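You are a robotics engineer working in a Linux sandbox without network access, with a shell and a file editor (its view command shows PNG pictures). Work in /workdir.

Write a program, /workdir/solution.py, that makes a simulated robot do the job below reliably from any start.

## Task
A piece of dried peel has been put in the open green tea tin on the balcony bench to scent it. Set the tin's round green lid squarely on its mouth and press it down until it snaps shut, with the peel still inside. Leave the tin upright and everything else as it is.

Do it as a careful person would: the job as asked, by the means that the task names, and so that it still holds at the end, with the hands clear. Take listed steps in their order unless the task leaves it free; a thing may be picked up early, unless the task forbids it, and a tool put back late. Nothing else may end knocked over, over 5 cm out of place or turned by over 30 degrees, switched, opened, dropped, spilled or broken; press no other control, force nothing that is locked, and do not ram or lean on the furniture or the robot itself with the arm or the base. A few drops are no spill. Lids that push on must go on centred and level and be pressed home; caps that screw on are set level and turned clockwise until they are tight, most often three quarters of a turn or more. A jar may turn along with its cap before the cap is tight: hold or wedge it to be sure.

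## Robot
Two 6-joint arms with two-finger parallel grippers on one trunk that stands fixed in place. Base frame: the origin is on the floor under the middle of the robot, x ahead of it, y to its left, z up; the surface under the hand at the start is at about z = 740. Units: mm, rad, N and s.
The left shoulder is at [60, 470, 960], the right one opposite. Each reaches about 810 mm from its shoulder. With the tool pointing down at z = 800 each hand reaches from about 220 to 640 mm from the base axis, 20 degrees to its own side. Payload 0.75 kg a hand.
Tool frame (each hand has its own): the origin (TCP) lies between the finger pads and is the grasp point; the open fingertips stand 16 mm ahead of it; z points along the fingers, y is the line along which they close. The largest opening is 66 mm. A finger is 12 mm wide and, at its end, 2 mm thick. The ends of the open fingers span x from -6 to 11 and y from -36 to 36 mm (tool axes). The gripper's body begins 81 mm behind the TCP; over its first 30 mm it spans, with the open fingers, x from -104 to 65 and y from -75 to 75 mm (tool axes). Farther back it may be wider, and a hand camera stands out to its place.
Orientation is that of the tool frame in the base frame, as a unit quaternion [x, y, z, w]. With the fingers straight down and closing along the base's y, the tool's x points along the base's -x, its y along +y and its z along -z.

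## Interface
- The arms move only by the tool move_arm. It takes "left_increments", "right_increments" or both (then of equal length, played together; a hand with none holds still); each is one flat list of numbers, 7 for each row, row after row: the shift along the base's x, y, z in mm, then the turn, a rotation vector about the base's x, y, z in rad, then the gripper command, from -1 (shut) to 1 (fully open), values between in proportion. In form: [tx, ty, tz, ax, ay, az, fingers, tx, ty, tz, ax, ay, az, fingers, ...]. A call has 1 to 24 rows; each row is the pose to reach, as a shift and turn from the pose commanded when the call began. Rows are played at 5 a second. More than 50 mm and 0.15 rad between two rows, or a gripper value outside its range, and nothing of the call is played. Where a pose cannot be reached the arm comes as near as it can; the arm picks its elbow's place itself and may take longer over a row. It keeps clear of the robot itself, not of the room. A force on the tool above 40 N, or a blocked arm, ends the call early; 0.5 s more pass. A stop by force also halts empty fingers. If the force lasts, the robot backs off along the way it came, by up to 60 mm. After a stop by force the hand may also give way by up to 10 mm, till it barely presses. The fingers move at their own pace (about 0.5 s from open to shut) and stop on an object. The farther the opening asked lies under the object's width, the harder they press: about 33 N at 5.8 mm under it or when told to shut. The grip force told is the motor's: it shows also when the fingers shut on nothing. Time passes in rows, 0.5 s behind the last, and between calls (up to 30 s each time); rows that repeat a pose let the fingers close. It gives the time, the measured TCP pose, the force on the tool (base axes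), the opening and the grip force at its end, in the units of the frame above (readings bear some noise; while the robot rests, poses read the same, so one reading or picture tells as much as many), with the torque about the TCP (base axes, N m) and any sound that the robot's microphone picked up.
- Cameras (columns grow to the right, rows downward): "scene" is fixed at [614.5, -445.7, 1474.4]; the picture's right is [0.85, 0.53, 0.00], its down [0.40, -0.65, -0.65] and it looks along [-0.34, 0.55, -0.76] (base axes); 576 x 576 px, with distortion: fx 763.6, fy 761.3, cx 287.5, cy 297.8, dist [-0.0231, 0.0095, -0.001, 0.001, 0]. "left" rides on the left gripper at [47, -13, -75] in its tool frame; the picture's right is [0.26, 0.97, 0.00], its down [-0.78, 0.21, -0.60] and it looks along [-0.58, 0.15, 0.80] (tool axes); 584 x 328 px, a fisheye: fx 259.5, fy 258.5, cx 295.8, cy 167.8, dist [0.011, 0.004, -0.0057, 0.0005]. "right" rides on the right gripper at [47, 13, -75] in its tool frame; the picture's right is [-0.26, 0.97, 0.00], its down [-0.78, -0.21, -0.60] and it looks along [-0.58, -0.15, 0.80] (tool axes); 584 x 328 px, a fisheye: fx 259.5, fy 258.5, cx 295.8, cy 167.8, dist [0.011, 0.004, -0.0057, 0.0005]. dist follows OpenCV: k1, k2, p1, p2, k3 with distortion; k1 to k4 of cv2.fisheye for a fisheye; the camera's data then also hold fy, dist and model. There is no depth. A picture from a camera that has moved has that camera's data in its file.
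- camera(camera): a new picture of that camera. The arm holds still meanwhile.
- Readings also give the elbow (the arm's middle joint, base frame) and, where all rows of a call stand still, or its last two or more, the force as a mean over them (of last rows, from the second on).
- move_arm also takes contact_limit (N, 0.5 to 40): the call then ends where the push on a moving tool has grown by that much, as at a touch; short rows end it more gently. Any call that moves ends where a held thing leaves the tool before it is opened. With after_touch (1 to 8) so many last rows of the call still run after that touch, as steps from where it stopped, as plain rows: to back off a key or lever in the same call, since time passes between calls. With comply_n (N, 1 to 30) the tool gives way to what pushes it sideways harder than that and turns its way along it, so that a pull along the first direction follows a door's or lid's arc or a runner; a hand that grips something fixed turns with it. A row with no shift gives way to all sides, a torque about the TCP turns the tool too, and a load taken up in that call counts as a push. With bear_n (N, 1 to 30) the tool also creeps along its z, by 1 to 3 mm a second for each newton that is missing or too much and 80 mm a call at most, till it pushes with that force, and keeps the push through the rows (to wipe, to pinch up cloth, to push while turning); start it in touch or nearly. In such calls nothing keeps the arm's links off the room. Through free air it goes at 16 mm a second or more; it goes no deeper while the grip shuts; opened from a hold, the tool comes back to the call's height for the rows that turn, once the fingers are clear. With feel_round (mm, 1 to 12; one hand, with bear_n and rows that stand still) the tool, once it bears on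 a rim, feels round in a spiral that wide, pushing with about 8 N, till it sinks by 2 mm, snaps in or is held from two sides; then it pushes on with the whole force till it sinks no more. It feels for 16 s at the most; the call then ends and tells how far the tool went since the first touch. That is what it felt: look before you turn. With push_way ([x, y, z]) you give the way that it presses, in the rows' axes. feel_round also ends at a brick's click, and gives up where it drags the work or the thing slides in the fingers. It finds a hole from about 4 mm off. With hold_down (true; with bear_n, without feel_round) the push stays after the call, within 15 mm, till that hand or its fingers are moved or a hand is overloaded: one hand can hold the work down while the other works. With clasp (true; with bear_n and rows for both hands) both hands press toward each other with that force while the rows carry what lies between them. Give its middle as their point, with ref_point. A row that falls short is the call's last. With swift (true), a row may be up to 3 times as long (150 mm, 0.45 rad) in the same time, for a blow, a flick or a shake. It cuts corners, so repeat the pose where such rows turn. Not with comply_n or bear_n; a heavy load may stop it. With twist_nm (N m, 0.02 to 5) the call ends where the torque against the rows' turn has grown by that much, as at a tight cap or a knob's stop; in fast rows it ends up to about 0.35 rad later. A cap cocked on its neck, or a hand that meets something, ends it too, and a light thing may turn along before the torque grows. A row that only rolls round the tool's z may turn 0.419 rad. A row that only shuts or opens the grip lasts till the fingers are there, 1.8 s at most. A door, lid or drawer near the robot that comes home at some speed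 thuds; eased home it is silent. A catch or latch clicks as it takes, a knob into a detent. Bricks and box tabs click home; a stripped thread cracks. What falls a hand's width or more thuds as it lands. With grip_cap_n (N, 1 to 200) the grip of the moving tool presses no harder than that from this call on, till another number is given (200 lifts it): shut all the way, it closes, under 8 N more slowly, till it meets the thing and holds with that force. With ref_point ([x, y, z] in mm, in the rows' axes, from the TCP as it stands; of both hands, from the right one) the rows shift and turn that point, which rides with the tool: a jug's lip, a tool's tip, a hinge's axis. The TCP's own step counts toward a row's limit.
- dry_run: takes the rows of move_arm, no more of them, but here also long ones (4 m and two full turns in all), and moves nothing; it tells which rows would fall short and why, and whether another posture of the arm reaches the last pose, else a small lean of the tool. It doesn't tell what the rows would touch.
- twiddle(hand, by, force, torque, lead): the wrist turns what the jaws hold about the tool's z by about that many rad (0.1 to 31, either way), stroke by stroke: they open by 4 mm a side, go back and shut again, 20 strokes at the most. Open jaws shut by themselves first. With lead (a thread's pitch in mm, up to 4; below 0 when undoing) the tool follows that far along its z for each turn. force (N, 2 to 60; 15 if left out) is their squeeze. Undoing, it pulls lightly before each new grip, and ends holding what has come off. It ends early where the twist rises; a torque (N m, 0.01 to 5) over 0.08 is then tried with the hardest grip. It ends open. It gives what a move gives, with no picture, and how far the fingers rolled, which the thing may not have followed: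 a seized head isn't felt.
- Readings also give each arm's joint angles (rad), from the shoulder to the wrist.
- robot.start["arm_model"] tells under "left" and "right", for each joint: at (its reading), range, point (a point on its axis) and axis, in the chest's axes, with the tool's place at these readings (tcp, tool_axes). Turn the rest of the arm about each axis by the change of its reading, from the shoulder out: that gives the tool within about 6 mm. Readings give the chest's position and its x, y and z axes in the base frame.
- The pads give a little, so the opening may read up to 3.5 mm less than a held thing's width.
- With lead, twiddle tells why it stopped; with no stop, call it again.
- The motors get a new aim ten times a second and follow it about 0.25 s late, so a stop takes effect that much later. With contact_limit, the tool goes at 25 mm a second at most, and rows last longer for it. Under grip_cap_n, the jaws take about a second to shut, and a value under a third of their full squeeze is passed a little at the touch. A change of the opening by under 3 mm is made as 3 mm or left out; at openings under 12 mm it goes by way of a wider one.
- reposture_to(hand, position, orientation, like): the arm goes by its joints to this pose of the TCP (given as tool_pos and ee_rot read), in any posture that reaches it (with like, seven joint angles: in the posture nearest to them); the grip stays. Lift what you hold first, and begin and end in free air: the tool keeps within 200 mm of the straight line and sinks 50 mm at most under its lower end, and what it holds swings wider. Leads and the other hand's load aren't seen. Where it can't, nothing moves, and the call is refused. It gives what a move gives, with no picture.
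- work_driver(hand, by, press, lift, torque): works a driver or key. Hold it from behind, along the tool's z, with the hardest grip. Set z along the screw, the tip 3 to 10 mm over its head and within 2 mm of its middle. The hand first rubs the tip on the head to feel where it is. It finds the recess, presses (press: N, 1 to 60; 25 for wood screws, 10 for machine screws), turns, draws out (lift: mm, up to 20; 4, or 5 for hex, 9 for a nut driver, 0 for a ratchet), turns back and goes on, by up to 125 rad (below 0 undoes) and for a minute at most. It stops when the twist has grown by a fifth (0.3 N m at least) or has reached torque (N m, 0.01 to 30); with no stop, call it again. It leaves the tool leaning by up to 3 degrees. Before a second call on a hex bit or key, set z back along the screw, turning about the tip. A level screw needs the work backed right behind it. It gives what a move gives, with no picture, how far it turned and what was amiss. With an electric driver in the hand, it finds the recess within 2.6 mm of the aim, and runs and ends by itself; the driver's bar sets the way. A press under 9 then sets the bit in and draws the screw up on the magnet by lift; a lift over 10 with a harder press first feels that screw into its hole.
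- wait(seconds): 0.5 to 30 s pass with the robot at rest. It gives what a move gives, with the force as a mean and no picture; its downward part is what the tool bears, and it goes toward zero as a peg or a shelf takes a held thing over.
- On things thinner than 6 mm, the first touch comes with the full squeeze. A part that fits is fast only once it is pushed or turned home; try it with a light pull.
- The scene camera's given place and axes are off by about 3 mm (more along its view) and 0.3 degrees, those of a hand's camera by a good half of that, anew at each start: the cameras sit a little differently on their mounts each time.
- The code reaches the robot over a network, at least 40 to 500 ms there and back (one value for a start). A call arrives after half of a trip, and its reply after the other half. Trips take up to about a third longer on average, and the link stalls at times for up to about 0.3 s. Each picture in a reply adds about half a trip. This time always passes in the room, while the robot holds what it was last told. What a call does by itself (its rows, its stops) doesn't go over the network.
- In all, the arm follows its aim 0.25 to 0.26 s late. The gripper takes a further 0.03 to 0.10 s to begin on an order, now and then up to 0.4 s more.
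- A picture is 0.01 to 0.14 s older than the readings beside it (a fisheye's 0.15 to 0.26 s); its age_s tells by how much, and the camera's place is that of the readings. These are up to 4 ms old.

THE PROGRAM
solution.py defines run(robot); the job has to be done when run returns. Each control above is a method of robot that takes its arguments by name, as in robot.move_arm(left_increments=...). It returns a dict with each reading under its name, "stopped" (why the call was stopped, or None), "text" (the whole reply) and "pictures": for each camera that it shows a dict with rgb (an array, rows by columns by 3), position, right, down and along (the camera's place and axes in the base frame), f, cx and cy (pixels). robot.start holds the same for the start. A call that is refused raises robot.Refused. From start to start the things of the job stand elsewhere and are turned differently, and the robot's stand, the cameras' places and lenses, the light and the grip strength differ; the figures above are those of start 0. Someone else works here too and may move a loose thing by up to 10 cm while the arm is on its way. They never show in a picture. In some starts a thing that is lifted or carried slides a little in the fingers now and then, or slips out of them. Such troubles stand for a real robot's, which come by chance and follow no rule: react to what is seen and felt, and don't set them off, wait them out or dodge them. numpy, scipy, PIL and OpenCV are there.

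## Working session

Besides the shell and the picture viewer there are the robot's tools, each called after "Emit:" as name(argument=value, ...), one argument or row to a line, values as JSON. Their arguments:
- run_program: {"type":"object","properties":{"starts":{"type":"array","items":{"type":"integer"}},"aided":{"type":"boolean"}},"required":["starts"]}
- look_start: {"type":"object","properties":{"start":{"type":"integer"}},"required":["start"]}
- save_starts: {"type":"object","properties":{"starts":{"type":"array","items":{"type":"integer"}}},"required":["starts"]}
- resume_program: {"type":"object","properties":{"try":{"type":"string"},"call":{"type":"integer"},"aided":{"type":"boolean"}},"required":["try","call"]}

Start 0 reads:
time_s: 0.0
left_tool_pos: [280.9, 73.2, 1054.3]
left_ee_rot: [0.0, 1.0, 0.005, -0.003]
left_contact_force: [-0.7, 0.3, -0.8]
left_moment: [-0.03, -0.01, 0.02]
left_finger_gap: 66.0
left_gripper_force: 0.1
left_joint angles: [1.063, 0.347, 0.0, 1.115, 0.0, 1.691, 1.061]
left_elbow: [137.0, 332.1, 1222.1]
right_tool_pos: [347.8, -232.7, 1085.5]
right_ee_rot: [-0.001, 1.0, -0.004, -0.004]
right_contact_force: [0.0, 0.3, 1.6]
right_moment: [-0.07, 0.04, 0.03]
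right_finger_gap: 66.0
right_gripper_force: 0.0
right_joint angles: [0.689, 0.058, 0.0, 1.417, 0.0, 1.681, 0.688]
right_elbow: [119.0, -420.9, 1255.9]
chest position: [-0.1, -0.0, 960.0]
chest axes: [[1.0, 0.0004, 0.0], [-0.0004, 1.0, 0.0], [0.0, 0.0, 1.0]]
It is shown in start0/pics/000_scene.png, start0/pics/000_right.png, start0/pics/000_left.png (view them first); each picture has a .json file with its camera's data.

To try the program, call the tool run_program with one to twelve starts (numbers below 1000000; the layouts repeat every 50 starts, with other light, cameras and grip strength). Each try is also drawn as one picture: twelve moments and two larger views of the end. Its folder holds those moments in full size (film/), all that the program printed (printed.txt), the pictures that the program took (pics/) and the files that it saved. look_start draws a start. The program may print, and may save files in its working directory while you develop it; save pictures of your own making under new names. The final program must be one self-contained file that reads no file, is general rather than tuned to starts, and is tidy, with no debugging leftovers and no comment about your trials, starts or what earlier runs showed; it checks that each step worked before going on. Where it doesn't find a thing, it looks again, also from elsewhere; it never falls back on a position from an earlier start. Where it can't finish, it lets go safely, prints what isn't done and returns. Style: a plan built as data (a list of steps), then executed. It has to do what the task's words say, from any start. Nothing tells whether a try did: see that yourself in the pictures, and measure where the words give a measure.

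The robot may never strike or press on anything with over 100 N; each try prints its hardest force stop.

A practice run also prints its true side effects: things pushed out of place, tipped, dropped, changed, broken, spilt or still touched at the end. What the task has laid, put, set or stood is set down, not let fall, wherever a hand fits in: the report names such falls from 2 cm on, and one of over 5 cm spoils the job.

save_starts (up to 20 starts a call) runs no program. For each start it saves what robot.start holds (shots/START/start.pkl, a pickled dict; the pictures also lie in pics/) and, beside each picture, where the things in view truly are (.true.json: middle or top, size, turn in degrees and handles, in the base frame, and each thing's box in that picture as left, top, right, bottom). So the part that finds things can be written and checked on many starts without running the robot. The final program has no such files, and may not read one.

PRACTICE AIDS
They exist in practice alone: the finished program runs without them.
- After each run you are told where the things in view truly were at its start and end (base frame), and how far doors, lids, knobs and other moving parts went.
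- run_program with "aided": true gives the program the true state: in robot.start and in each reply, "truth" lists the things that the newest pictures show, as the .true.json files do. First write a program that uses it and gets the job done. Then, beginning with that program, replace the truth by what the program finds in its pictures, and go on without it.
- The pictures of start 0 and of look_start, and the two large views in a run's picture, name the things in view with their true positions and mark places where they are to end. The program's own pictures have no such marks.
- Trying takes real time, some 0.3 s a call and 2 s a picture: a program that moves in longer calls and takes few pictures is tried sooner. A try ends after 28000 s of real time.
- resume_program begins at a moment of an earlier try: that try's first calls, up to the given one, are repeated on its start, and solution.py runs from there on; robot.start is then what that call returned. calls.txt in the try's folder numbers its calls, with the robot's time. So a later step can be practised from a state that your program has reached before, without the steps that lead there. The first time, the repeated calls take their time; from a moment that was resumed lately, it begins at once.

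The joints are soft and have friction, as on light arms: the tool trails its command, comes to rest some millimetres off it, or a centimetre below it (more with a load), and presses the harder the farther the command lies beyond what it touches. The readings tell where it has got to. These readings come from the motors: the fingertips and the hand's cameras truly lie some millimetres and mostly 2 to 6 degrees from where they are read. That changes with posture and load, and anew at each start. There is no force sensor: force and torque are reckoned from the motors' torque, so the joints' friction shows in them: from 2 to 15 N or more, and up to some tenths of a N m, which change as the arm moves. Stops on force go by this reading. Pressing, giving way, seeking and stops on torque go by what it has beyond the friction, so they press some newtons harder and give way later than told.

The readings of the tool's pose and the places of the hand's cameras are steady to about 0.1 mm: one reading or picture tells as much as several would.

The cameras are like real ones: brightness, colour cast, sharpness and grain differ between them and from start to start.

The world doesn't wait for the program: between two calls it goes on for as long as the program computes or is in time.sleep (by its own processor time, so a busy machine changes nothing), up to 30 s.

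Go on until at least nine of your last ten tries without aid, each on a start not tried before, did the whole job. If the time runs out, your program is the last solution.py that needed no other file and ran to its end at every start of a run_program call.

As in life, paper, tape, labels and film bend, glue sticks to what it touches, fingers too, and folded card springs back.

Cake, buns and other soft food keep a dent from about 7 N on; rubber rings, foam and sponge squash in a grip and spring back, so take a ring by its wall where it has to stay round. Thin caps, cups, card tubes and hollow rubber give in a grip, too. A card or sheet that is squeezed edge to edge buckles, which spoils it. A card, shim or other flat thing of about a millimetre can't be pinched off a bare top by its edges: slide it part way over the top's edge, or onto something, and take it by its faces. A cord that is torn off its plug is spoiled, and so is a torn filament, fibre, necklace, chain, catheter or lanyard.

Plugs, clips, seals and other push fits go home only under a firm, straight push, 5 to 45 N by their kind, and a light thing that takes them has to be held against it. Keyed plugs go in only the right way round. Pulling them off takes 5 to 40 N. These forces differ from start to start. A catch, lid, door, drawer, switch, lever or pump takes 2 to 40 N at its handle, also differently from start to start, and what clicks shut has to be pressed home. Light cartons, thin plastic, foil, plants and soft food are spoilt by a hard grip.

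```bash
cd /workdir; ls -laR . | head -50; cat start0/pics/*.json; nproc; free -g; python3 -c "import numpy, scipy, cv2, PIL; print(numpy.__version__, scipy.__version__, cv2.__version__, PIL.__version__)"; python3 --version; pip list 2>/dev/null
```

```text
.:
total 16
drwxr-xr-x  4 agent agent 4096 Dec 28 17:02 .
drwxr-xr-x 22 root  root  4096 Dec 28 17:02 ..
drwxr-xr-x  2 agent agent 4096 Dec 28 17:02 pics
drwxr-xr-x  3 agent agent 4096 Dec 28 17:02 start0

./pics:
total 8
drwxr-xr-x 2 agent agent 4096 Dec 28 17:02 .
drwxr-xr-x 4 agent agent 4096 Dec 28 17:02 ..

./start0:
total 12
drwxr-xr-x 3 agent agent 4096 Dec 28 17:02 .
drwxr-xr-x 4 agent agent 4096 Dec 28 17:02 ..
drwxr-xr-x 2 agent agent 4096 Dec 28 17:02 pics

./start0/pics:
total 964
drwxr-xr-x 2 agent agent   4096 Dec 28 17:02 .
drwxr-xr-x 3 agent agent   4096 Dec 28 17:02 ..
-rw-r--r-- 1 agent agent    268 Jan  1  1970 000_left.json
-rw-r--r-- 1 agent agent 302736 Jan  1  1970 000_left.png
-rw-r--r-- 1 agent agent    273 Jan  1  1970 000_right.json
-rw-r--r-- 1 agent agent 311764 Jan  1  1970 000_right.png
-rw-r--r-- 1 agent agent    271 Jan  1  1970 000_scene.json
-rw-r--r-- 1 agent agent 346689 Jan  1  1970 000_scene.png
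{"position": [233.8, 61.4, 1130.1], "right": [-0.2545, 0.967, 0.0098], "down": [0.7793, 0.1991, 0.5942], "along": [0.5727, 0.1589, -0.8042], "f": 259.5, "cx": 295.8, "cy": 167.8, "fy": 258.5, "dist": [0.011, 0.004, -0.0057, 0.0005], "model": "fisheye", "age_s": 0.219}{"position": [300.5, -221.2, 1159.6], "right": [0.2565, 0.9665, -0.0112], "down": [0.7809, -0.2004, 0.5915], "along": [0.5695, -0.1605, -0.8062], "f": 259.5, "cx": 295.8, "cy": 167.8, "fy": 258.5, "dist": [0.011, 0.004, -0.0057, 0.0005], "model": "fisheye", "age_s": 0.192}{"position": [614.5, -445.7, 1474.4], "right": [0.8495, 0.5276, 0.0], "down": [0.4031, -0.649, -0.6452], "along": [-0.3404, 0.5481, -0.764], "f": 763.6, "cx": 287.5, "cy": 297.8, "fy": 761.3, "dist": [-0.0231, 0.0095, -0.001, 0.001, 0], "model": "radial", "age_s": 0.072}2
               total        used        free      shared  buff/cache   available
Mem:               3           0           3           0           0           3
Swap:              0           0           0
2.3.5 1.16.1 4.12.0 12.3.0
Python 3.13.15
```

View /workdir/start0/pics/000_scene.png

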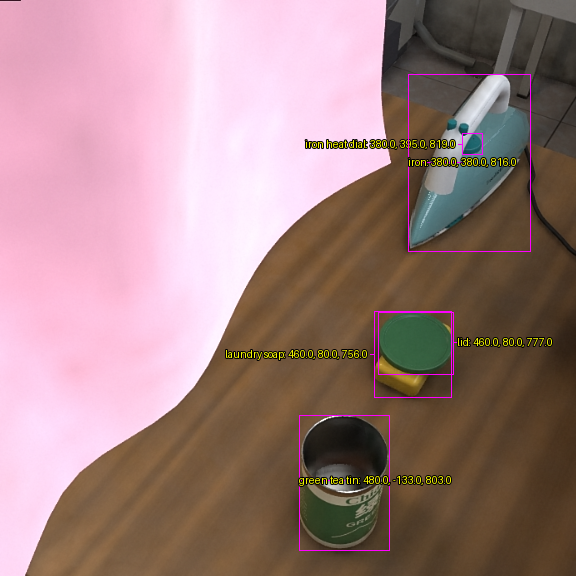

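View /workdir/start0/pics/000_right.png

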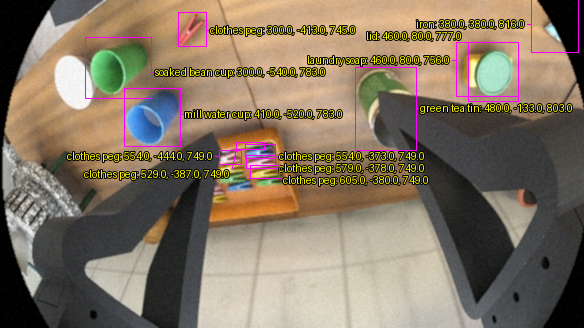

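View /workdir/start0/pics/000_left.png

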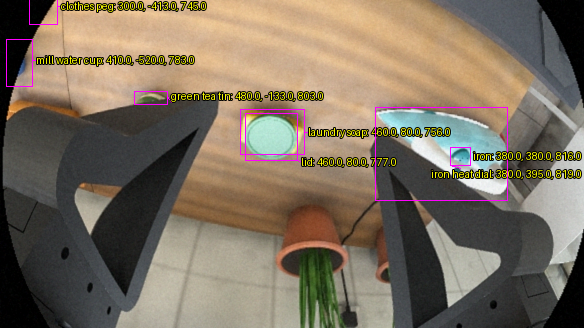

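Emit:
save_starts(
  starts=[0,1,2,3,4,5,6,7,8,9,10,11,12,13,14,15,16,17,18,19],
)

```text
shots/0: start.pkl, pics/000_scene.true.json, pics/000_right.true.json, pics/000_left.true.json
shots/1: start.pkl, pics/000_scene.true.json, pics/000_right.true.json, pics/000_left.true.json
shots/2: start.pkl, pics/000_scene.true.json, pics/000_right.true.json, pics/000_left.true.json
shots/3: start.pkl, pics/000_scene.true.json, pics/000_right.true.json, pics/000_left.true.json
shots/4: start.pkl, pics/000_scene.true.json, pics/000_right.true.json, pics/000_left.true.json
shots/5: start.pkl, pics/000_scene.true.json, pics/000_right.true.json, pics/000_left.true.json
shots/6: start.pkl, pics/000_scene.true.json, pics/000_right.true.json, pics/000_left.true.json
shots/7: start.pkl, pics/000_scene.true.json, pics/000_right.true.json, pics/000_left.true.json
shots/8: start.pkl, pics/000_scene.true.json, pics/000_right.true.json, pics/000_left.true.json
shots/9: start.pkl, pics/000_scene.true.json, pics/000_right.true.json, pics/000_left.true.json
shots/10: start.pkl, pics/000_scene.true.json, pics/000_right.true.json, pics/000_left.true.json
shots/11: start.pkl, pics/000_scene.true.json, pics/000_right.true.json, pics/000_left.true.json
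shots/12: start.pkl, pics/000_scene.true.json, pics/000_right.true.json, pics/000_left.true.json
shots/13: start.pkl, pics/000_scene.true.json, pics/000_right.true.json, pics/000_left.true.json
shots/14: start.pkl, pics/000_scene.true.json, pics/000_right.true.json, pics/000_left.true.json
shots/15: start.pkl, pics/000_scene.true.json, pics/000_right.true.json, pics/000_left.true.json
shots/16: start.pkl, pics/000_scene.true.json, pics/000_right.true.json, pics/000_left.true.json
shots/17: start.pkl, pics/000_scene.true.json, pics/000_right.true.json, pics/000_left.true.json
shots/18: start.pkl, pics/000_scene.true.json, pics/000_right.true.json, pics/000_left.true.json
shots/19: start.pkl, pics/000_scene.true.json, pics/000_right.true.json, pics/000_left.true.json
```

```bash
cd /workdir; ls -R shots | head -30; cat shots/0/pics/*.true.json
```

```text
shots:
0
1
10
11
12
13
14
15
16
17
18
19
2
3
4
5
6
7
8
9

shots/0:
pics
start.pkl

shots/0/pics:
000_left.json
000_left.png
000_left.true.json
{"time_s": 0.0, "things": [{"name": "green tea tin", "centre": [480.0, -133.0, 803.0], "size": [79.0, 79.0, 127.0], "yaw": 90.0, "tilt": 0, "foot_top_z": [740.0, 867.0], "box": [134, 91, 167, 104]}, {"name": "lid", "centre": [460.0, 80.0, 777.0], "size": [86.0, 86.0, 10.0], "yaw": 90.0, "tilt": 0, "foot_top_z": [772.0, 781.0], "box": [245, 113, 297, 160]}, {"name": "laundry soap", "centre": [460.0, 80.0, 756.0], "size": [100.0, 55.0, 32.0], "yaw": 90.0, "tilt": 0, "foot_top_z": [740.0, 772.0], "box": [240, 109, 304, 154]}, {"name": "clothes peg", "centre": [300.0, -413.0, 745.0], "size": [60.0, 16.0, 11.0], "yaw": 120.0, "tilt": 0, "foot_top_z": [740.0, 751.0], "box": [29, -8, 57, 24]}, {"name": "clothes peg", "centre": [529.0, -387.0, 749.0], "size": [60.0, 16.0, 11.0], "yaw": 89.0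, "tilt": 0, "foot_top_z": [744.0, 755.0]}, {"name": "iron heat dial", "centre": [380.0, 395.0, 819.0], "handles": [[380.0, 395.0, 820.0]], "moves": "turns", "axis": [0.0, 0.0, -1.0], "pivot": [380.0, 395.0, 814.0], "now": 0.0, "shut_open": [0.0, 270.0], "box": [450, 147, 470, 165]}, {"name": "clothes peg", "centre": [554.0, -373.0, 749.0], "size": [60.0, 16.0, 11.0], "yaw": 89.0, "tilt": 0, "foot_top_z": [744.0, 755.0]}, {"name": "mill water cup", "centre": [410.0, -520.0, 783.0], "size": [76.0, 72.0, 85.0], "yaw": 90.0, "tilt": 0, "foot_top_z": [740.0, 825.0], "box": [6, 39, 32, 86]}, {"name": "clothes peg", "centre": [579.0, -378.0, 749.0], "size": [60.0, 16.0, 11.0], "yaw": 90.0, "tilt": 0, "foot_top_z": [744.0, 755.0]}, {"name": "soaked bean cup", "centre": [300.0, -540.0, 783.0], "size": [76.0, 72.0, 85.0], "yaw": 90.0, "tilt": 0, "foot_top_z": [740.0, 825.0]}, {"name": "iron", "centre": [380.0, 380.0, 816.0], "size": [280.0, 115.0, 151.0], "yaw": 90.0, "tilt": 0, "foot_top_z": [740.0, 891.0], "handles": [[380.0, 390.0, 869.0]], "box": [375, 107, 507, 200]}, {"name": "clothes peg", "centre": [554.0, -444.0, 749.0], "size": [60.0, 16.0, 11.0], "yaw": 91.0, "tilt": 0, "foot_top_z": [744.0, 755.0]}, {"name": "clothes peg", "centre": [605.0, -380.0, 749.0], "size": [60.0, 16.0, 11.0], "yaw": 91.0, "tilt": 0, "foot_top_z": [744.0, 755.0]}]}{"time_s": 0.0, "things": [{"name": "green tea tin", "centre": [480.0, -133.0, 803.0], "size": [79.0, 79.0, 127.0], "yaw": 90.0, "tilt": 0, "foot_top_z": [740.0, 867.0], "box": [355, 67, 416, 150]}, {"name": "lid", "centre": [460.0, 80.0, 777.0], "size": [86.0, 86.0, 10.0], "yaw": 90.0, "tilt": 0, "foot_top_z": [772.0, 781.0], "box": [468, 42, 518, 101]}, {"name": "laundry soap", "centre": [460.0, 80.0, 756.0], "size": [100.0, 55.0, 32.0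], "yaw": 90.0, "tilt": 0, "foot_top_z": [740.0, 772.0], "box": [456, 42, 518, 96]}, {"name": "clothes peg", "centre": [300.0, -413.0, 745.0], "size": [60.0, 16.0, 11.0], "yaw": 120.0, "tilt": 0, "foot_top_z": [740.0, 751.0], "box": [178, 12, 206, 46]}, {"name": "clothes peg", "centre": [529.0, -387.0, 749.0], "size": [60.0, 16.0, 11.0], "yaw": 89.0, "tilt": 0, "foot_top_z": [744.0, 755.0], "box": [236, 142, 264, 149]}, {"name": "iron heat dial", "centre": [380.0, 395.0, 819.0], "handles": [[380.0, 395.0, 820.0]], "moves": "turns", "axis": [0.0, 0.0, -1.0], "pivot": [380.0, 395.0, 814.0], "now": 0.0, "shut_open": [0.0, 270.0]}, {"name": "clothes peg", "centre": [554.0, -373.0, 749.0], "size": [60.0, 16.0, 11.0], "yaw": 89.0, "tilt": 0, "foot_top_z": [744.0, 755.0], "box": [245, 144, 275, 158]}, {"name": "mill water cup", "centre": [410.0, -520.0, 783.0], "size": [76.0, 72.0, 85.0], "yaw": 90.0, "tilt": 0, "foot_top_z": [740.0, 825.0], "box": [124, 88, 180, 146]}, {"name": "clothes peg", "centre": [579.0, -378.0, 749.0], "size": [60.0, 16.0, 11.0], "yaw": 90.0, "tilt": 0, "foot_top_z": [744.0, 755.0], "box": [246, 155, 275, 168]}, {"name": "soaked bean cup", "centre": [300.0, -540.0, 783.0], "size": [76.0, 72.0, 85.0], "yaw": 90.0, "tilt": 0, "foot_top_z": [740.0, 825.0], "box": [85, 37, 151, 98]}, {"name": "iron", "centre": [380.0, 380.0, 816.0], "size": [280.0, 115.0, 151.0], "yaw": 90.0, "tilt": 0, "foot_top_z": [740.0, 891.0], "handles": [[380.0, 390.0, 869.0]], "box": [531, -6, 578, 52]}, {"name": "clothes peg", "centre": [554.0, -444.0, 749.0], "size": [60.0, 16.0, 11.0], "yaw": 91.0, "tilt": 0, "foot_top_z": [744.0, 755.0], "box": [219, 150, 241, 164]}, {"name": "clothes peg", "centre": [605.0, -380.0, 749.0], "size": [60.0, 16.0, 11.0], "yaw": 91.0, "tilt": 0, "foot_top_z":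 [744.0, 755.0], "box": [250, 165, 279, 178]}]}{"time_s": 0.0, "things": [{"name": "green tea tin", "centre": [480.0, -133.0, 803.0], "size": [79.0, 79.0, 127.0], "yaw": 90.0, "tilt": 0, "foot_top_z": [740.0, 867.0], "box": [299, 415, 389, 550]}, {"name": "lid", "centre": [460.0, 80.0, 777.0], "size": [86.0, 86.0, 10.0], "yaw": 90.0, "tilt": 0, "foot_top_z": [772.0, 781.0], "box": [378, 312, 453, 374]}, {"name": "laundry soap", "centre": [460.0, 80.0, 756.0], "size": [100.0, 55.0, 32.0], "yaw": 90.0, "tilt": 0, "foot_top_z": [740.0, 772.0], "box": [374, 311, 451, 397]}, {"name": "clothes peg", "centre": [300.0, -413.0, 745.0], "size": [60.0, 16.0, 11.0], "yaw": 120.0, "tilt": 0, "foot_top_z": [740.0, 751.0]}, {"name": "clothes peg", "centre": [529.0, -387.0, 749.0], "size": [60.0, 16.0, 11.0], "yaw": 89.0, "tilt": 0, "foot_top_z": [744.0, 755.0]}, {"name": "iron heat dial", "centre": [380.0, 395.0, 819.0], "handles": [[380.0, 395.0, 820.0]], "moves": "turns", "axis": [0.0, 0.0, -1.0], "pivot": [380.0, 395.0, 814.0], "now": 0.0, "shut_open": [0.0, 270.0], "box": [462, 133, 482, 154]}, {"name": "clothes peg", "centre": [554.0, -373.0, 749.0], "size": [60.0, 16.0, 11.0], "yaw": 89.0, "tilt": 0, "foot_top_z": [744.0, 755.0]}, {"name": "mill water cup", "centre": [410.0, -520.0, 783.0], "size": [76.0, 72.0, 85.0], "yaw": 90.0, "tilt": 0, "foot_top_z": [740.0, 825.0]}, {"name": "clothes peg", "centre": [579.0, -378.0, 749.0], "size": [60.0, 16.0, 11.0], "yaw": 90.0, "tilt": 0, "foot_top_z": [744.0, 755.0]}, {"name": "soaked bean cup", "centre": [300.0, -540.0, 783.0], "size": [76.0, 72.0, 85.0], "yaw": 90.0, "tilt": 0, "foot_top_z": [740.0, 825.0]}, {"name": "iron", "centre": [380.0, 380.0, 816.0], "size": [280.0, 115.0, 151.0], "yaw": 90.0, "tilt": 0, "foot_top_z": [740.0, 891.0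], "handles": [[380.0, 390.0, 869.0]], "box": [408, 74, 530, 251]}, {"name": "clothes peg", "centre": [554.0, -444.0, 749.0], "size": [60.0, 16.0, 11.0], "yaw": 91.0, "tilt": 0, "foot_top_z": [744.0, 755.0]}, {"name": "clothes peg", "centre": [605.0, -380.0, 749.0], "size": [60.0, 16.0, 11.0], "yaw": 91.0, "tilt": 0, "foot_top_z": [744.0, 755.0]}]}
```

Emit:
save_starts(
  starts=[20,21,22,23,24,25,26,27,28,29,30,31,32,33,34,35,36,37,38,39],
)

```text
shots/20: start.pkl, pics/000_scene.true.json, pics/000_right.true.json, pics/000_left.true.json
shots/21: start.pkl, pics/000_scene.true.json, pics/000_right.true.json, pics/000_left.true.json
shots/22: start.pkl, pics/000_scene.true.json, pics/000_right.true.json, pics/000_left.true.json
shots/23: start.pkl, pics/000_scene.true.json, pics/000_right.true.json, pics/000_left.true.json
shots/24: start.pkl, pics/000_scene.true.json, pics/000_right.true.json, pics/000_left.true.json
shots/25: start.pkl, pics/000_scene.true.json, pics/000_right.true.json, pics/000_left.true.json
shots/26: start.pkl, pics/000_scene.true.json, pics/000_right.true.json, pics/000_left.true.json
shots/27: start.pkl, pics/000_scene.true.json, pics/000_right.true.json, pics/000_left.true.json
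shots/28: start.pkl, pics/000_scene.true.json, pics/000_right.true.json, pics/000_left.true.json
shots/29: start.pkl, pics/000_scene.true.json, pics/000_right.true.json, pics/000_left.true.json
shots/30: start.pkl, pics/000_scene.true.json, pics/000_right.true.json, pics/000_left.true.json
shots/31: start.pkl, pics/000_scene.true.json, pics/000_right.true.json, pics/000_left.true.json
shots/32: start.pkl, pics/000_scene.true.json, pics/000_right.true.json, pics/000_left.true.json
shots/33: start.pkl, pics/000_scene.true.json, pics/000_right.true.json, pics/000_left.true.json
shots/34: start.pkl, pics/000_scene.true.json, pics/000_right.true.json, pics/000_left.true.json
shots/35: start.pkl, pics/000_scene.true.json, pics/000_right.true.json, pics/000_left.true.json
shots/36: start.pkl, pics/000_scene.true.json, pics/000_right.true.json, pics/000_left.true.json
shots/37: start.pkl, pics/000_scene.true.json, pics/000_right.true.json, pics/000_left.true.json
shots/38: start.pkl, pics/000_scene.true.json, pics/000_right.true.json, pics/000_left.true.json
shots/39: start.pkl, pics/000_scene.true.json, pics/000_right.true.json, pics/000_left.true.json
```

```bash
cd /workdir; cat > summ.py <<'E'
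import pickle, json, sys, numpy as np, os
np.set_printoptions(precision=3, suppress=True, linewidth=200)
for s in sorted(int(x) for x in os.listdir('shots')):
    d=pickle.load(open(f'shots/{s}/start.pkl','rb'))
    if s==0:
        for k,v in d.items():
            if k=='pictures':
                for c,p in v.items(): print(c,{a:(b.shape if a=='rgb' else b) for a,b in p.items()})
            else: print(k,':',v)
    t=json.load(open(f'shots/{s}/pics/000_scene.true.json'))['things']
    g=lambda n:[x for x in t if x['name']==n]
    o=''
    for n in ['green tea tin','lid','laundry soap']:
        for x in g(n): o+=f" | {n[:5]} {[int(v) for v in x['centre']]} {[int(v) for v in x['size']]} y{x['yaw']:.0f} t{x['tilt']} {'B' if 'box' in x else '-'}"
    print(s,o, np.round(d['pictures']['scene']['position']))
E
python3 summ.py
```

```text
stopped : None
text : time_s: 0.0
left_tool_pos: [280.9, 73.2, 1054.3]
left_ee_rot: [0.0, 1.0, 0.005, -0.003]
left_contact_force: [-0.7, 0.3, -0.8]
left_moment: [-0.03, -0.01, 0.02]
left_finger_gap: 66.0
left_gripper_force: 0.1
left_joint angles: [1.063, 0.347, 0.0, 1.115, 0.0, 1.691, 1.061]
left_elbow: [137.0, 332.1, 1222.1]
right_tool_pos: [347.8, -232.7, 1085.5]
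right_ee_rot: [-0.001, 1.0, -0.004, -0.004]
right_contact_force: [0.0, 0.3, 1.6]
right_moment: [-0.07, 0.04, 0.03]
right_finger_gap: 66.0
right_gripper_force: 0.0
right_joint angles: [0.689, 0.058, 0.0, 1.417, 0.0, 1.681, 0.688]
right_elbow: [119.0, -420.9, 1255.9]
chest position: [-0.1, -0.0, 960.0]
chest axes: [[1.0, 0.0004, 0.0], [-0.0004, 1.0, 0.0], [0.0, 0.0, 1.0]]
time_s : 0.0
left_tool_pos : [280.9, 73.2, 1054.3]
left_ee_rot : [0.0, 1.0, 0.005, -0.003]
left_contact_force : [-0.7, 0.3, -0.8]
left_moment : [-0.03, -0.01, 0.02]
left_finger_gap : 66.0
left_gripper_force : 0.1
left_joint angles : [1.063, 0.347, 0.0, 1.115, 0.0, 1.691, 1.061]
left_elbow : [137.0, 332.1, 1222.1]
right_tool_pos : [347.8, -232.7, 1085.5]
right_ee_rot : [-0.001, 1.0, -0.004, -0.004]
right_contact_force : [0.0, 0.3, 1.6]
right_moment : [-0.07, 0.04, 0.03]
right_finger_gap : 66.0
right_gripper_force : 0.0
right_joint angles : [0.689, 0.058, 0.0, 1.417, 0.0, 1.681, 0.688]
right_elbow : [119.0, -420.9, 1255.9]
chest position : [-0.1, -0.0, 960.0]
chest axes : [[1.0, 0.0004, 0.0], [-0.0004, 1.0, 0.0], [0.0, 0.0, 1.0]]
scene {'position': array([ 614.5, -445.7, 1474.4]), 'right': array([0.85 , 0.528, 0.   ]), 'down': array([ 0.403, -0.649, -0.645]), 'along': array([-0.34 ,  0.548, -0.764]), 'f': 763.6, 'cx': 287.5, 'cy': 297.8, 'fy': 761.3, 'dist': array([-0.023,  0.009, -0.001,  0.001,  0.   ]), 'model': 'radial', 'age_s': 0.072, 'rgb': (576, 576, 3)}
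right {'position': array([ 300.5, -221.2, 1159.6]), 'right': array([ 0.257,  0.967, -0.011]), 'down': array([ 0.781, -0.2  ,  0.592]), 'along': array([ 0.57 , -0.161, -0.806]), 'f': 259.5, 'cx': 295.8, 'cy': 167.8, 'fy': 258.5, 'dist': array([ 0.011,  0.004, -0.006,  0.001]), 'model': 'fisheye', 'age_s': 0.192, 'rgb': (328, 584, 3)}
left {'position': array([ 233.8,   61.4, 1130.1]), 'right': array([-0.255,  0.967,  0.01 ]), 'down': array([0.779, 0.199, 0.594]), 'along': array([ 0.573,  0.159, -0.804]), 'f': 259.5, 'cx': 295.8, 'cy': 167.8, 'fy': 258.5, 'dist': array([ 0.011,  0.004, -0.006,  0.001]), 'model': 'fisheye', 'age_s': 0.219, 'rgb': (328, 584, 3)}
arm_model : {'left': {'at': [1.06273, 0.34784, 0.00017, 1.11492, 0.00035, 1.69105, 1.06151], 'range': [[-3.05433, 3.05433], [-1.81514, 1.22173], [0.0, 0.0], [0.03491, 3.10669], [-3.05433, 3.05433], [-1.8326, 2.19911], [-3.05433, 3.05433]], 'point': [[60.0, 470.0, -48.1], [60.0, 470.0, 0.0], [60.0, 470.0, 0.0], [137.0, 331.7, 261.7], [233.7, 158.0, 283.3], [282.1, 71.2, 294.1], [281.4, 72.3, 189.3]], 'axis': [[0.0, 0.0, -1.0], [0.8737, 0.4865, 0.0], [0.0, 0.0, 0.0], [0.8737, 0.4865, 0.0], [-0.4837, 0.8686, -0.1078], [0.8737, 0.4865, -0.0003], [0.0062, -0.0105, 0.9999]], 'slides': [False, False, False, False, False, False, False], 'tcp': [280.9, 73.3, 94.3], 'tool_axes': [[-1.0, 0.0004, 0.0054], [0.0004, 0.9999, 0.0105], [-0.0054, 0.0105, -0.9999]]}, 'right': {'at': [0.68906, 0.05707, 0.0, 1.41651, 0.00052, 1.68005, 0.68766], 'range': [[-3.05433, 3.05433], [-1.81514, 1.22173], [0.0, 0.0], [0.03491, 3.10669], [-3.05433, 3.05433], [-1.8326, 2.19911], [-3.05433, 3.05433]], 'point': [[60.0, -470.0, -48.0], [60.0, -470.0, 0.0], [60.0, -470.0, 0.0], [119.1, -421.3, 296.1], [272.7, -294.8, 315.5], [349.5, -231.5, 325.3], [348.5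, -232.3, 220.5]], 'axis': [[0.0, 0.0, 1.0], [-0.6358, 0.7719, 0.0], [0.0, 0.0, 0.0], [-0.6358, 0.7719, 0.0], [0.7682, 0.6328, 0.0971], [-0.6358, 0.7718, 0.0005], [-0.0096, -0.0073, -0.9999]], 'slides': [False, False, False, False, False, False, False], 'tcp': [347.7, -232.9, 125.5], 'tool_axes': [[-1.0, -0.0005, 0.0088], [-0.0006, 1.0, -0.0073], [-0.0088, -0.0073, -0.9999]]}}
0  | green [480, -133, 803] [79, 79, 127] y90 t0 B | lid [460, 80, 777] [86, 86, 10] y90 t0 B | laund [460, 80, 756] [100, 55, 32] y90 t0 B [ 614. -446. 1474.]
1  | green [480, -35, 803] [79, 79, 127] y90 t0 B | lid [460, 80, 777] [86, 86, 10] y90 t0 B | laund [460, 80, 756] [100, 55, 32] y90 t0 B [ 520. -108. 1585.]
2  | green [480, -164, 803] [79, 79, 127] y90 t0 B | lid [460, 80, 777] [86, 86, 10] y90 t0 B | laund [460, 80, 756] [100, 55, 32] y90 t0 B [ 616. -397. 1500.]
3  | green [530, -208, 803] [79, 79, 127] y90 t0 B | lid [510, 30, 777] [86, 86, 10] y90 t0 B | laund [510, 30, 756] [100, 55, 32] y90 t0 B [ 644. -249. 1652.]
4  | green [480, -230, 803] [79, 79, 127] y90 t0 B | lid [460, 30, 777] [86, 86, 10] y90 t0 B | laund [460, 30, 756] [100, 55, 32] y90 t0 B [ 609.  -89. 1629.]
5  | green [530, -34, 803] [79, 79, 127] y90 t0 B | lid [510, 80, 777] [86, 86, 10] y90 t0 B | laund [510, 80, 756] [100, 55, 32] y90 t0 B [ 710. -248. 1479.]
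6  | green [480, -75, 803] [79, 79, 127] y90 t0 B | lid [460, 30, 777] [86, 86, 10] y90 t0 B | laund [460, 30, 756] [100, 55, 32] y90 t0 B [ 707. -329. 1502.]
7  | green [530, -112, 803] [79, 79, 127] y90 t0 B | lid [510, 80, 777] [86, 86, 10] y90 t0 B | laund [510, 80, 756] [100, 55, 32] y90 t0 B [ 688. -326. 1493.]
8  | green [480, -170, 803] [79, 79, 127] y90 t0 B | lid [460, 30, 777] [86, 86, 10] y90 t0 B | laund [460, 30, 756] [100, 55, 32] y90 t0 B [ 294.  128. 1613.]
9  | green [442, -70, 803] [79, 79, 127] y90 t0 B | lid [460, 80, 777] [86, 86, 10] y90 t0 B | laund [460, 80, 756] [100, 55, 32] y90 t0 B [ 386.  -57. 1627.]
10  | green [530, -155, 803] [79, 79, 127] y90 t0 B | lid [510, 30, 777] [86, 86, 10] y90 t0 B | laund [510, 30, 756] [100, 55, 32] y90 t0 B [ 402. -175. 1626.]
11  | green [480, -196, 803] [79, 79, 127] y90 t0 B | lid [460, 30, 777] [86, 86, 10] y90 t0 B | laund [460, 30, 756] [100, 55, 32] y90 t0 B [ 606. -157. 1635.]
12  | green [480, -137, 803] [79, 79, 127] y90 t0 B | lid [460, 80, 777] [86, 86, 10] y90 t0 B | laund [460, 80, 756] [100, 55, 32] y90 t0 B [ 622. -462. 1474.]
13  | green [480, -200, 803] [79, 79, 127] y90 t0 B | lid [460, 30, 777] [86, 86, 10] y90 t0 B | laund [460, 30, 756] [100, 55, 32] y90 t0 B [ 280. -178. 1698.]
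14  | green [530, 7, 803] [79, 79, 127] y90 t0 B | lid [510, 130, 777] [86, 86, 10] y90 t0 B | laund [510, 130, 756] [100, 55, 32] y90 t0 B [ 711. -247. 1464.]
15  | green [480, -168, 803] [79, 79, 127] y90 t0 B | lid [460, 80, 777] [86, 86, 10] y90 t0 B | laund [460, 80, 756] [100, 55, 32] y90 t0 B [ 436. -526. 1455.]
16  | green [530, -174, 803] [79, 79, 127] y90 t0 B | lid [510, 80, 777] [86, 86, 10] y90 t0 B | laund [510, 80, 756] [100, 55, 32] y90 t0 B [ 690.  227. 1552.]
17  | green [432, -120, 803] [79, 79, 127] y90 t0 B | lid [460, 30, 777] [86, 86, 10] y90 t0 B | laund [460, 30, 756] [100, 55, 32] y90 t0 B [ 621. -324. 1479.]
18  | green [446, -120, 803] [79, 79, 127] y90 t0 B | lid [460, 30, 777] [86, 86, 10] y90 t0 B | laund [460, 30, 756] [100, 55, 32] y90 t0 B [ 480. -396. 1498.]
19  | green [530, -112, 803] [79, 79, 127] y90 t0 B | lid [510, 130, 777] [86, 86, 10] y90 t0 B | laund [510, 130, 756] [100, 55, 32] y90 t0 B [ 647. -433. 1439.]
20  | green [530, 23, 803] [79, 79, 127] y90 t0 B | lid [510, 130, 777] [86, 86, 10] y90 t0 B | laund [510, 130, 756] [100, 55, 32] y90 t0 B [ 510.  176. 1590.]
21  | green [530, -74, 803] [79, 79, 127] y90 t0 B | lid [510, 130, 777] [86, 86, 10] y90 t0 B | laund [510, 130, 756] [100, 55, 32] y90 t0 B [ 759. -317. 1432.]
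22  | green [480, -131, 803] [79, 79, 127] y90 t0 B | lid [460, 80, 777] [86, 86, 10] y90 t0 B | laund [460, 80, 756] [100, 55, 32] y90 t0 B [ 228. -106. 1640.]
23  | green [480, -132, 803] [79, 79, 127] y90 t0 B | lid [460, 80, 777] [86, 86, 10] y90 t0 B | laund [460, 80, 756] [100, 55, 32] y90 t0 B [ 236.  -26. 1630.]
24  | green [480, -126, 803] [79, 79, 127] y90 t0 B | lid [460, 80, 777] [86, 86, 10] y90 t0 B | laund [460, 80, 756] [100, 55, 32] y90 t0 B [ 572. -471. 1429.]
25  | green [480, -36, 803] [79, 79, 127] y90 t0 B | lid [460, 80, 777] [86, 86, 10] y90 t0 B | laund [460, 80, 756] [100, 55, 32] y90 t0 B [ 496. -187. 1585.]
26  | green [435, -70, 803] [79, 79, 127] y90 t0 B | lid [460, 80, 777] [86, 86, 10] y90 t0 B | laund [460, 80, 756] [100, 55, 32] y90 t0 B [ 671.  214. 1482.]
27  | green [480, -151, 803] [79, 79, 127] y90 t0 B | lid [460, 80, 777] [86, 86, 10] y90 t0 B | laund [460, 80, 756] [100, 55, 32] y90 t0 B [  37.  164. 1934.]
28  | green [480, -141, 803] [79, 79, 127] y90 t0 B | lid [460, 80, 777] [86, 86, 10] y90 t0 B | laund [460, 80, 756] [100, 55, 32] y90 t0 B [ 630. -452. 1430.]
29  | green [530, -127, 803] [79, 79, 127] y90 t0 B | lid [510, 130, 777] [86, 86, 10] y90 t0 B | laund [510, 130, 756] [100, 55, 32] y90 t0 B [ 282. -327. 1880.]
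30  | green [480, -227, 803] [79, 79, 127] y90 t0 B | lid [460, 30, 777] [86, 86, 10] y90 t0 B | laund [460, 30, 756] [100, 55, 32] y90 t0 B [ 610. -576. 1502.]
31  | green [480, -86, 803] [79, 79, 127] y90 t0 B | lid [460, 30, 777] [86, 86, 10] y90 t0 B | laund [460, 30, 756] [100, 55, 32] y90 t0 B [ 721. -389. 1488.]
32  | green [480, -104, 803] [79, 79, 127] y90 t0 B | lid [460, 80, 777] [86, 86, 10] y90 t0 B | laund [460, 80, 756] [100, 55, 32] y90 t0 B [ 610. -431. 1450.]
33  | green [480, -100, 803] [79, 79, 127] y90 t0 B | lid [460, 80, 777] [86, 86, 10] y90 t0 B | laund [460, 80, 756] [100, 55, 32] y90 t0 B [ 615.  260. 1514.]
34  | green [530, -140, 803] [79, 79, 127] y90 t0 B | lid [510, 80, 777] [86, 86, 10] y90 t0 B | laund [510, 80, 756] [100, 55, 32] y90 t0 B [ 359.   -9. 1641.]
35  | green [488, -20, 803] [79, 79, 127] y90 t0 B | lid [510, 130, 777] [86, 86, 10] y90 t0 B | laund [510, 130, 756] [100, 55, 32] y90 t0 B [ 507. -311. 1492.]
36  | green [480, -199, 803] [79, 79, 127] y90 t0 B | lid [460, 30, 777] [86, 86, 10] y90 t0 B | laund [460, 30, 756] [100, 55, 32] y90 t0 B [ 178. -229. 1638.]
37  | green [480, -44, 803] [79, 79, 127] y90 t0 B | lid [460, 80, 777] [86, 86, 10] y90 t0 B | laund [460, 80, 756] [100, 55, 32] y90 t0 B [ 678.  217. 1474.]
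38  | green [480, -77, 803] [79, 79, 127] y90 t0 B | lid [460, 30, 777] [86, 86, 10] y90 t0 B | laund [460, 30, 756] [100, 55, 32] y90 t0 B [ 511. -385. 1483.]
39  | green [480, -113, 803] [79, 79, 127] y90 t0 B | lid [460, 80, 777] [86, 86, 10] y90 t0 B | laund [460, 80, 756] [100, 55, 32] y90 t0 B [ 489. -418. 1490.]
```

```bash
cd /workdir; mkdir -p v; cat > mont.py <<'E'
import pickle, sys, numpy as np, cv2
def mont(ims, cols, scale=1.0, labels=None):
    out=[]
    for i,im in enumerate(ims):
        im=cv2.resize(im,None,fx=scale,fy=scale,interpolation=cv2.INTER_AREA if scale<1 else cv2.INTER_CUBIC).copy()
        if labels: cv2.putText(im,str(labels[i]),(4,18),0,0.6,(255,255,0),2)
        out.append(im)
    while len(out)%cols: out.append(np.zeros_like(out[0]))
    return np.vstack([np.hstack(out[i:i+cols]) for i in range(0,len(out),cols)])
def save(p,im): cv2.imwrite(p,im[...,::-1])
if __name__=='__main__':
    for k in range(2):
        ss=list(range(20*k,20*k+20))
        D=[pickle.load(open(f'shots/{s}/start.pkl','rb')) for s in ss]
        save(f'v/scene{k}.png',mont([d['pictures']['scene']['rgb'] for d in D],5,0.62,ss))
        save(f'v/left{k}.png',mont([d['pictures']['left']['rgb'] for d in D],4,0.75,ss))
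E
python3 mont.py
```

```text
(no output)
```

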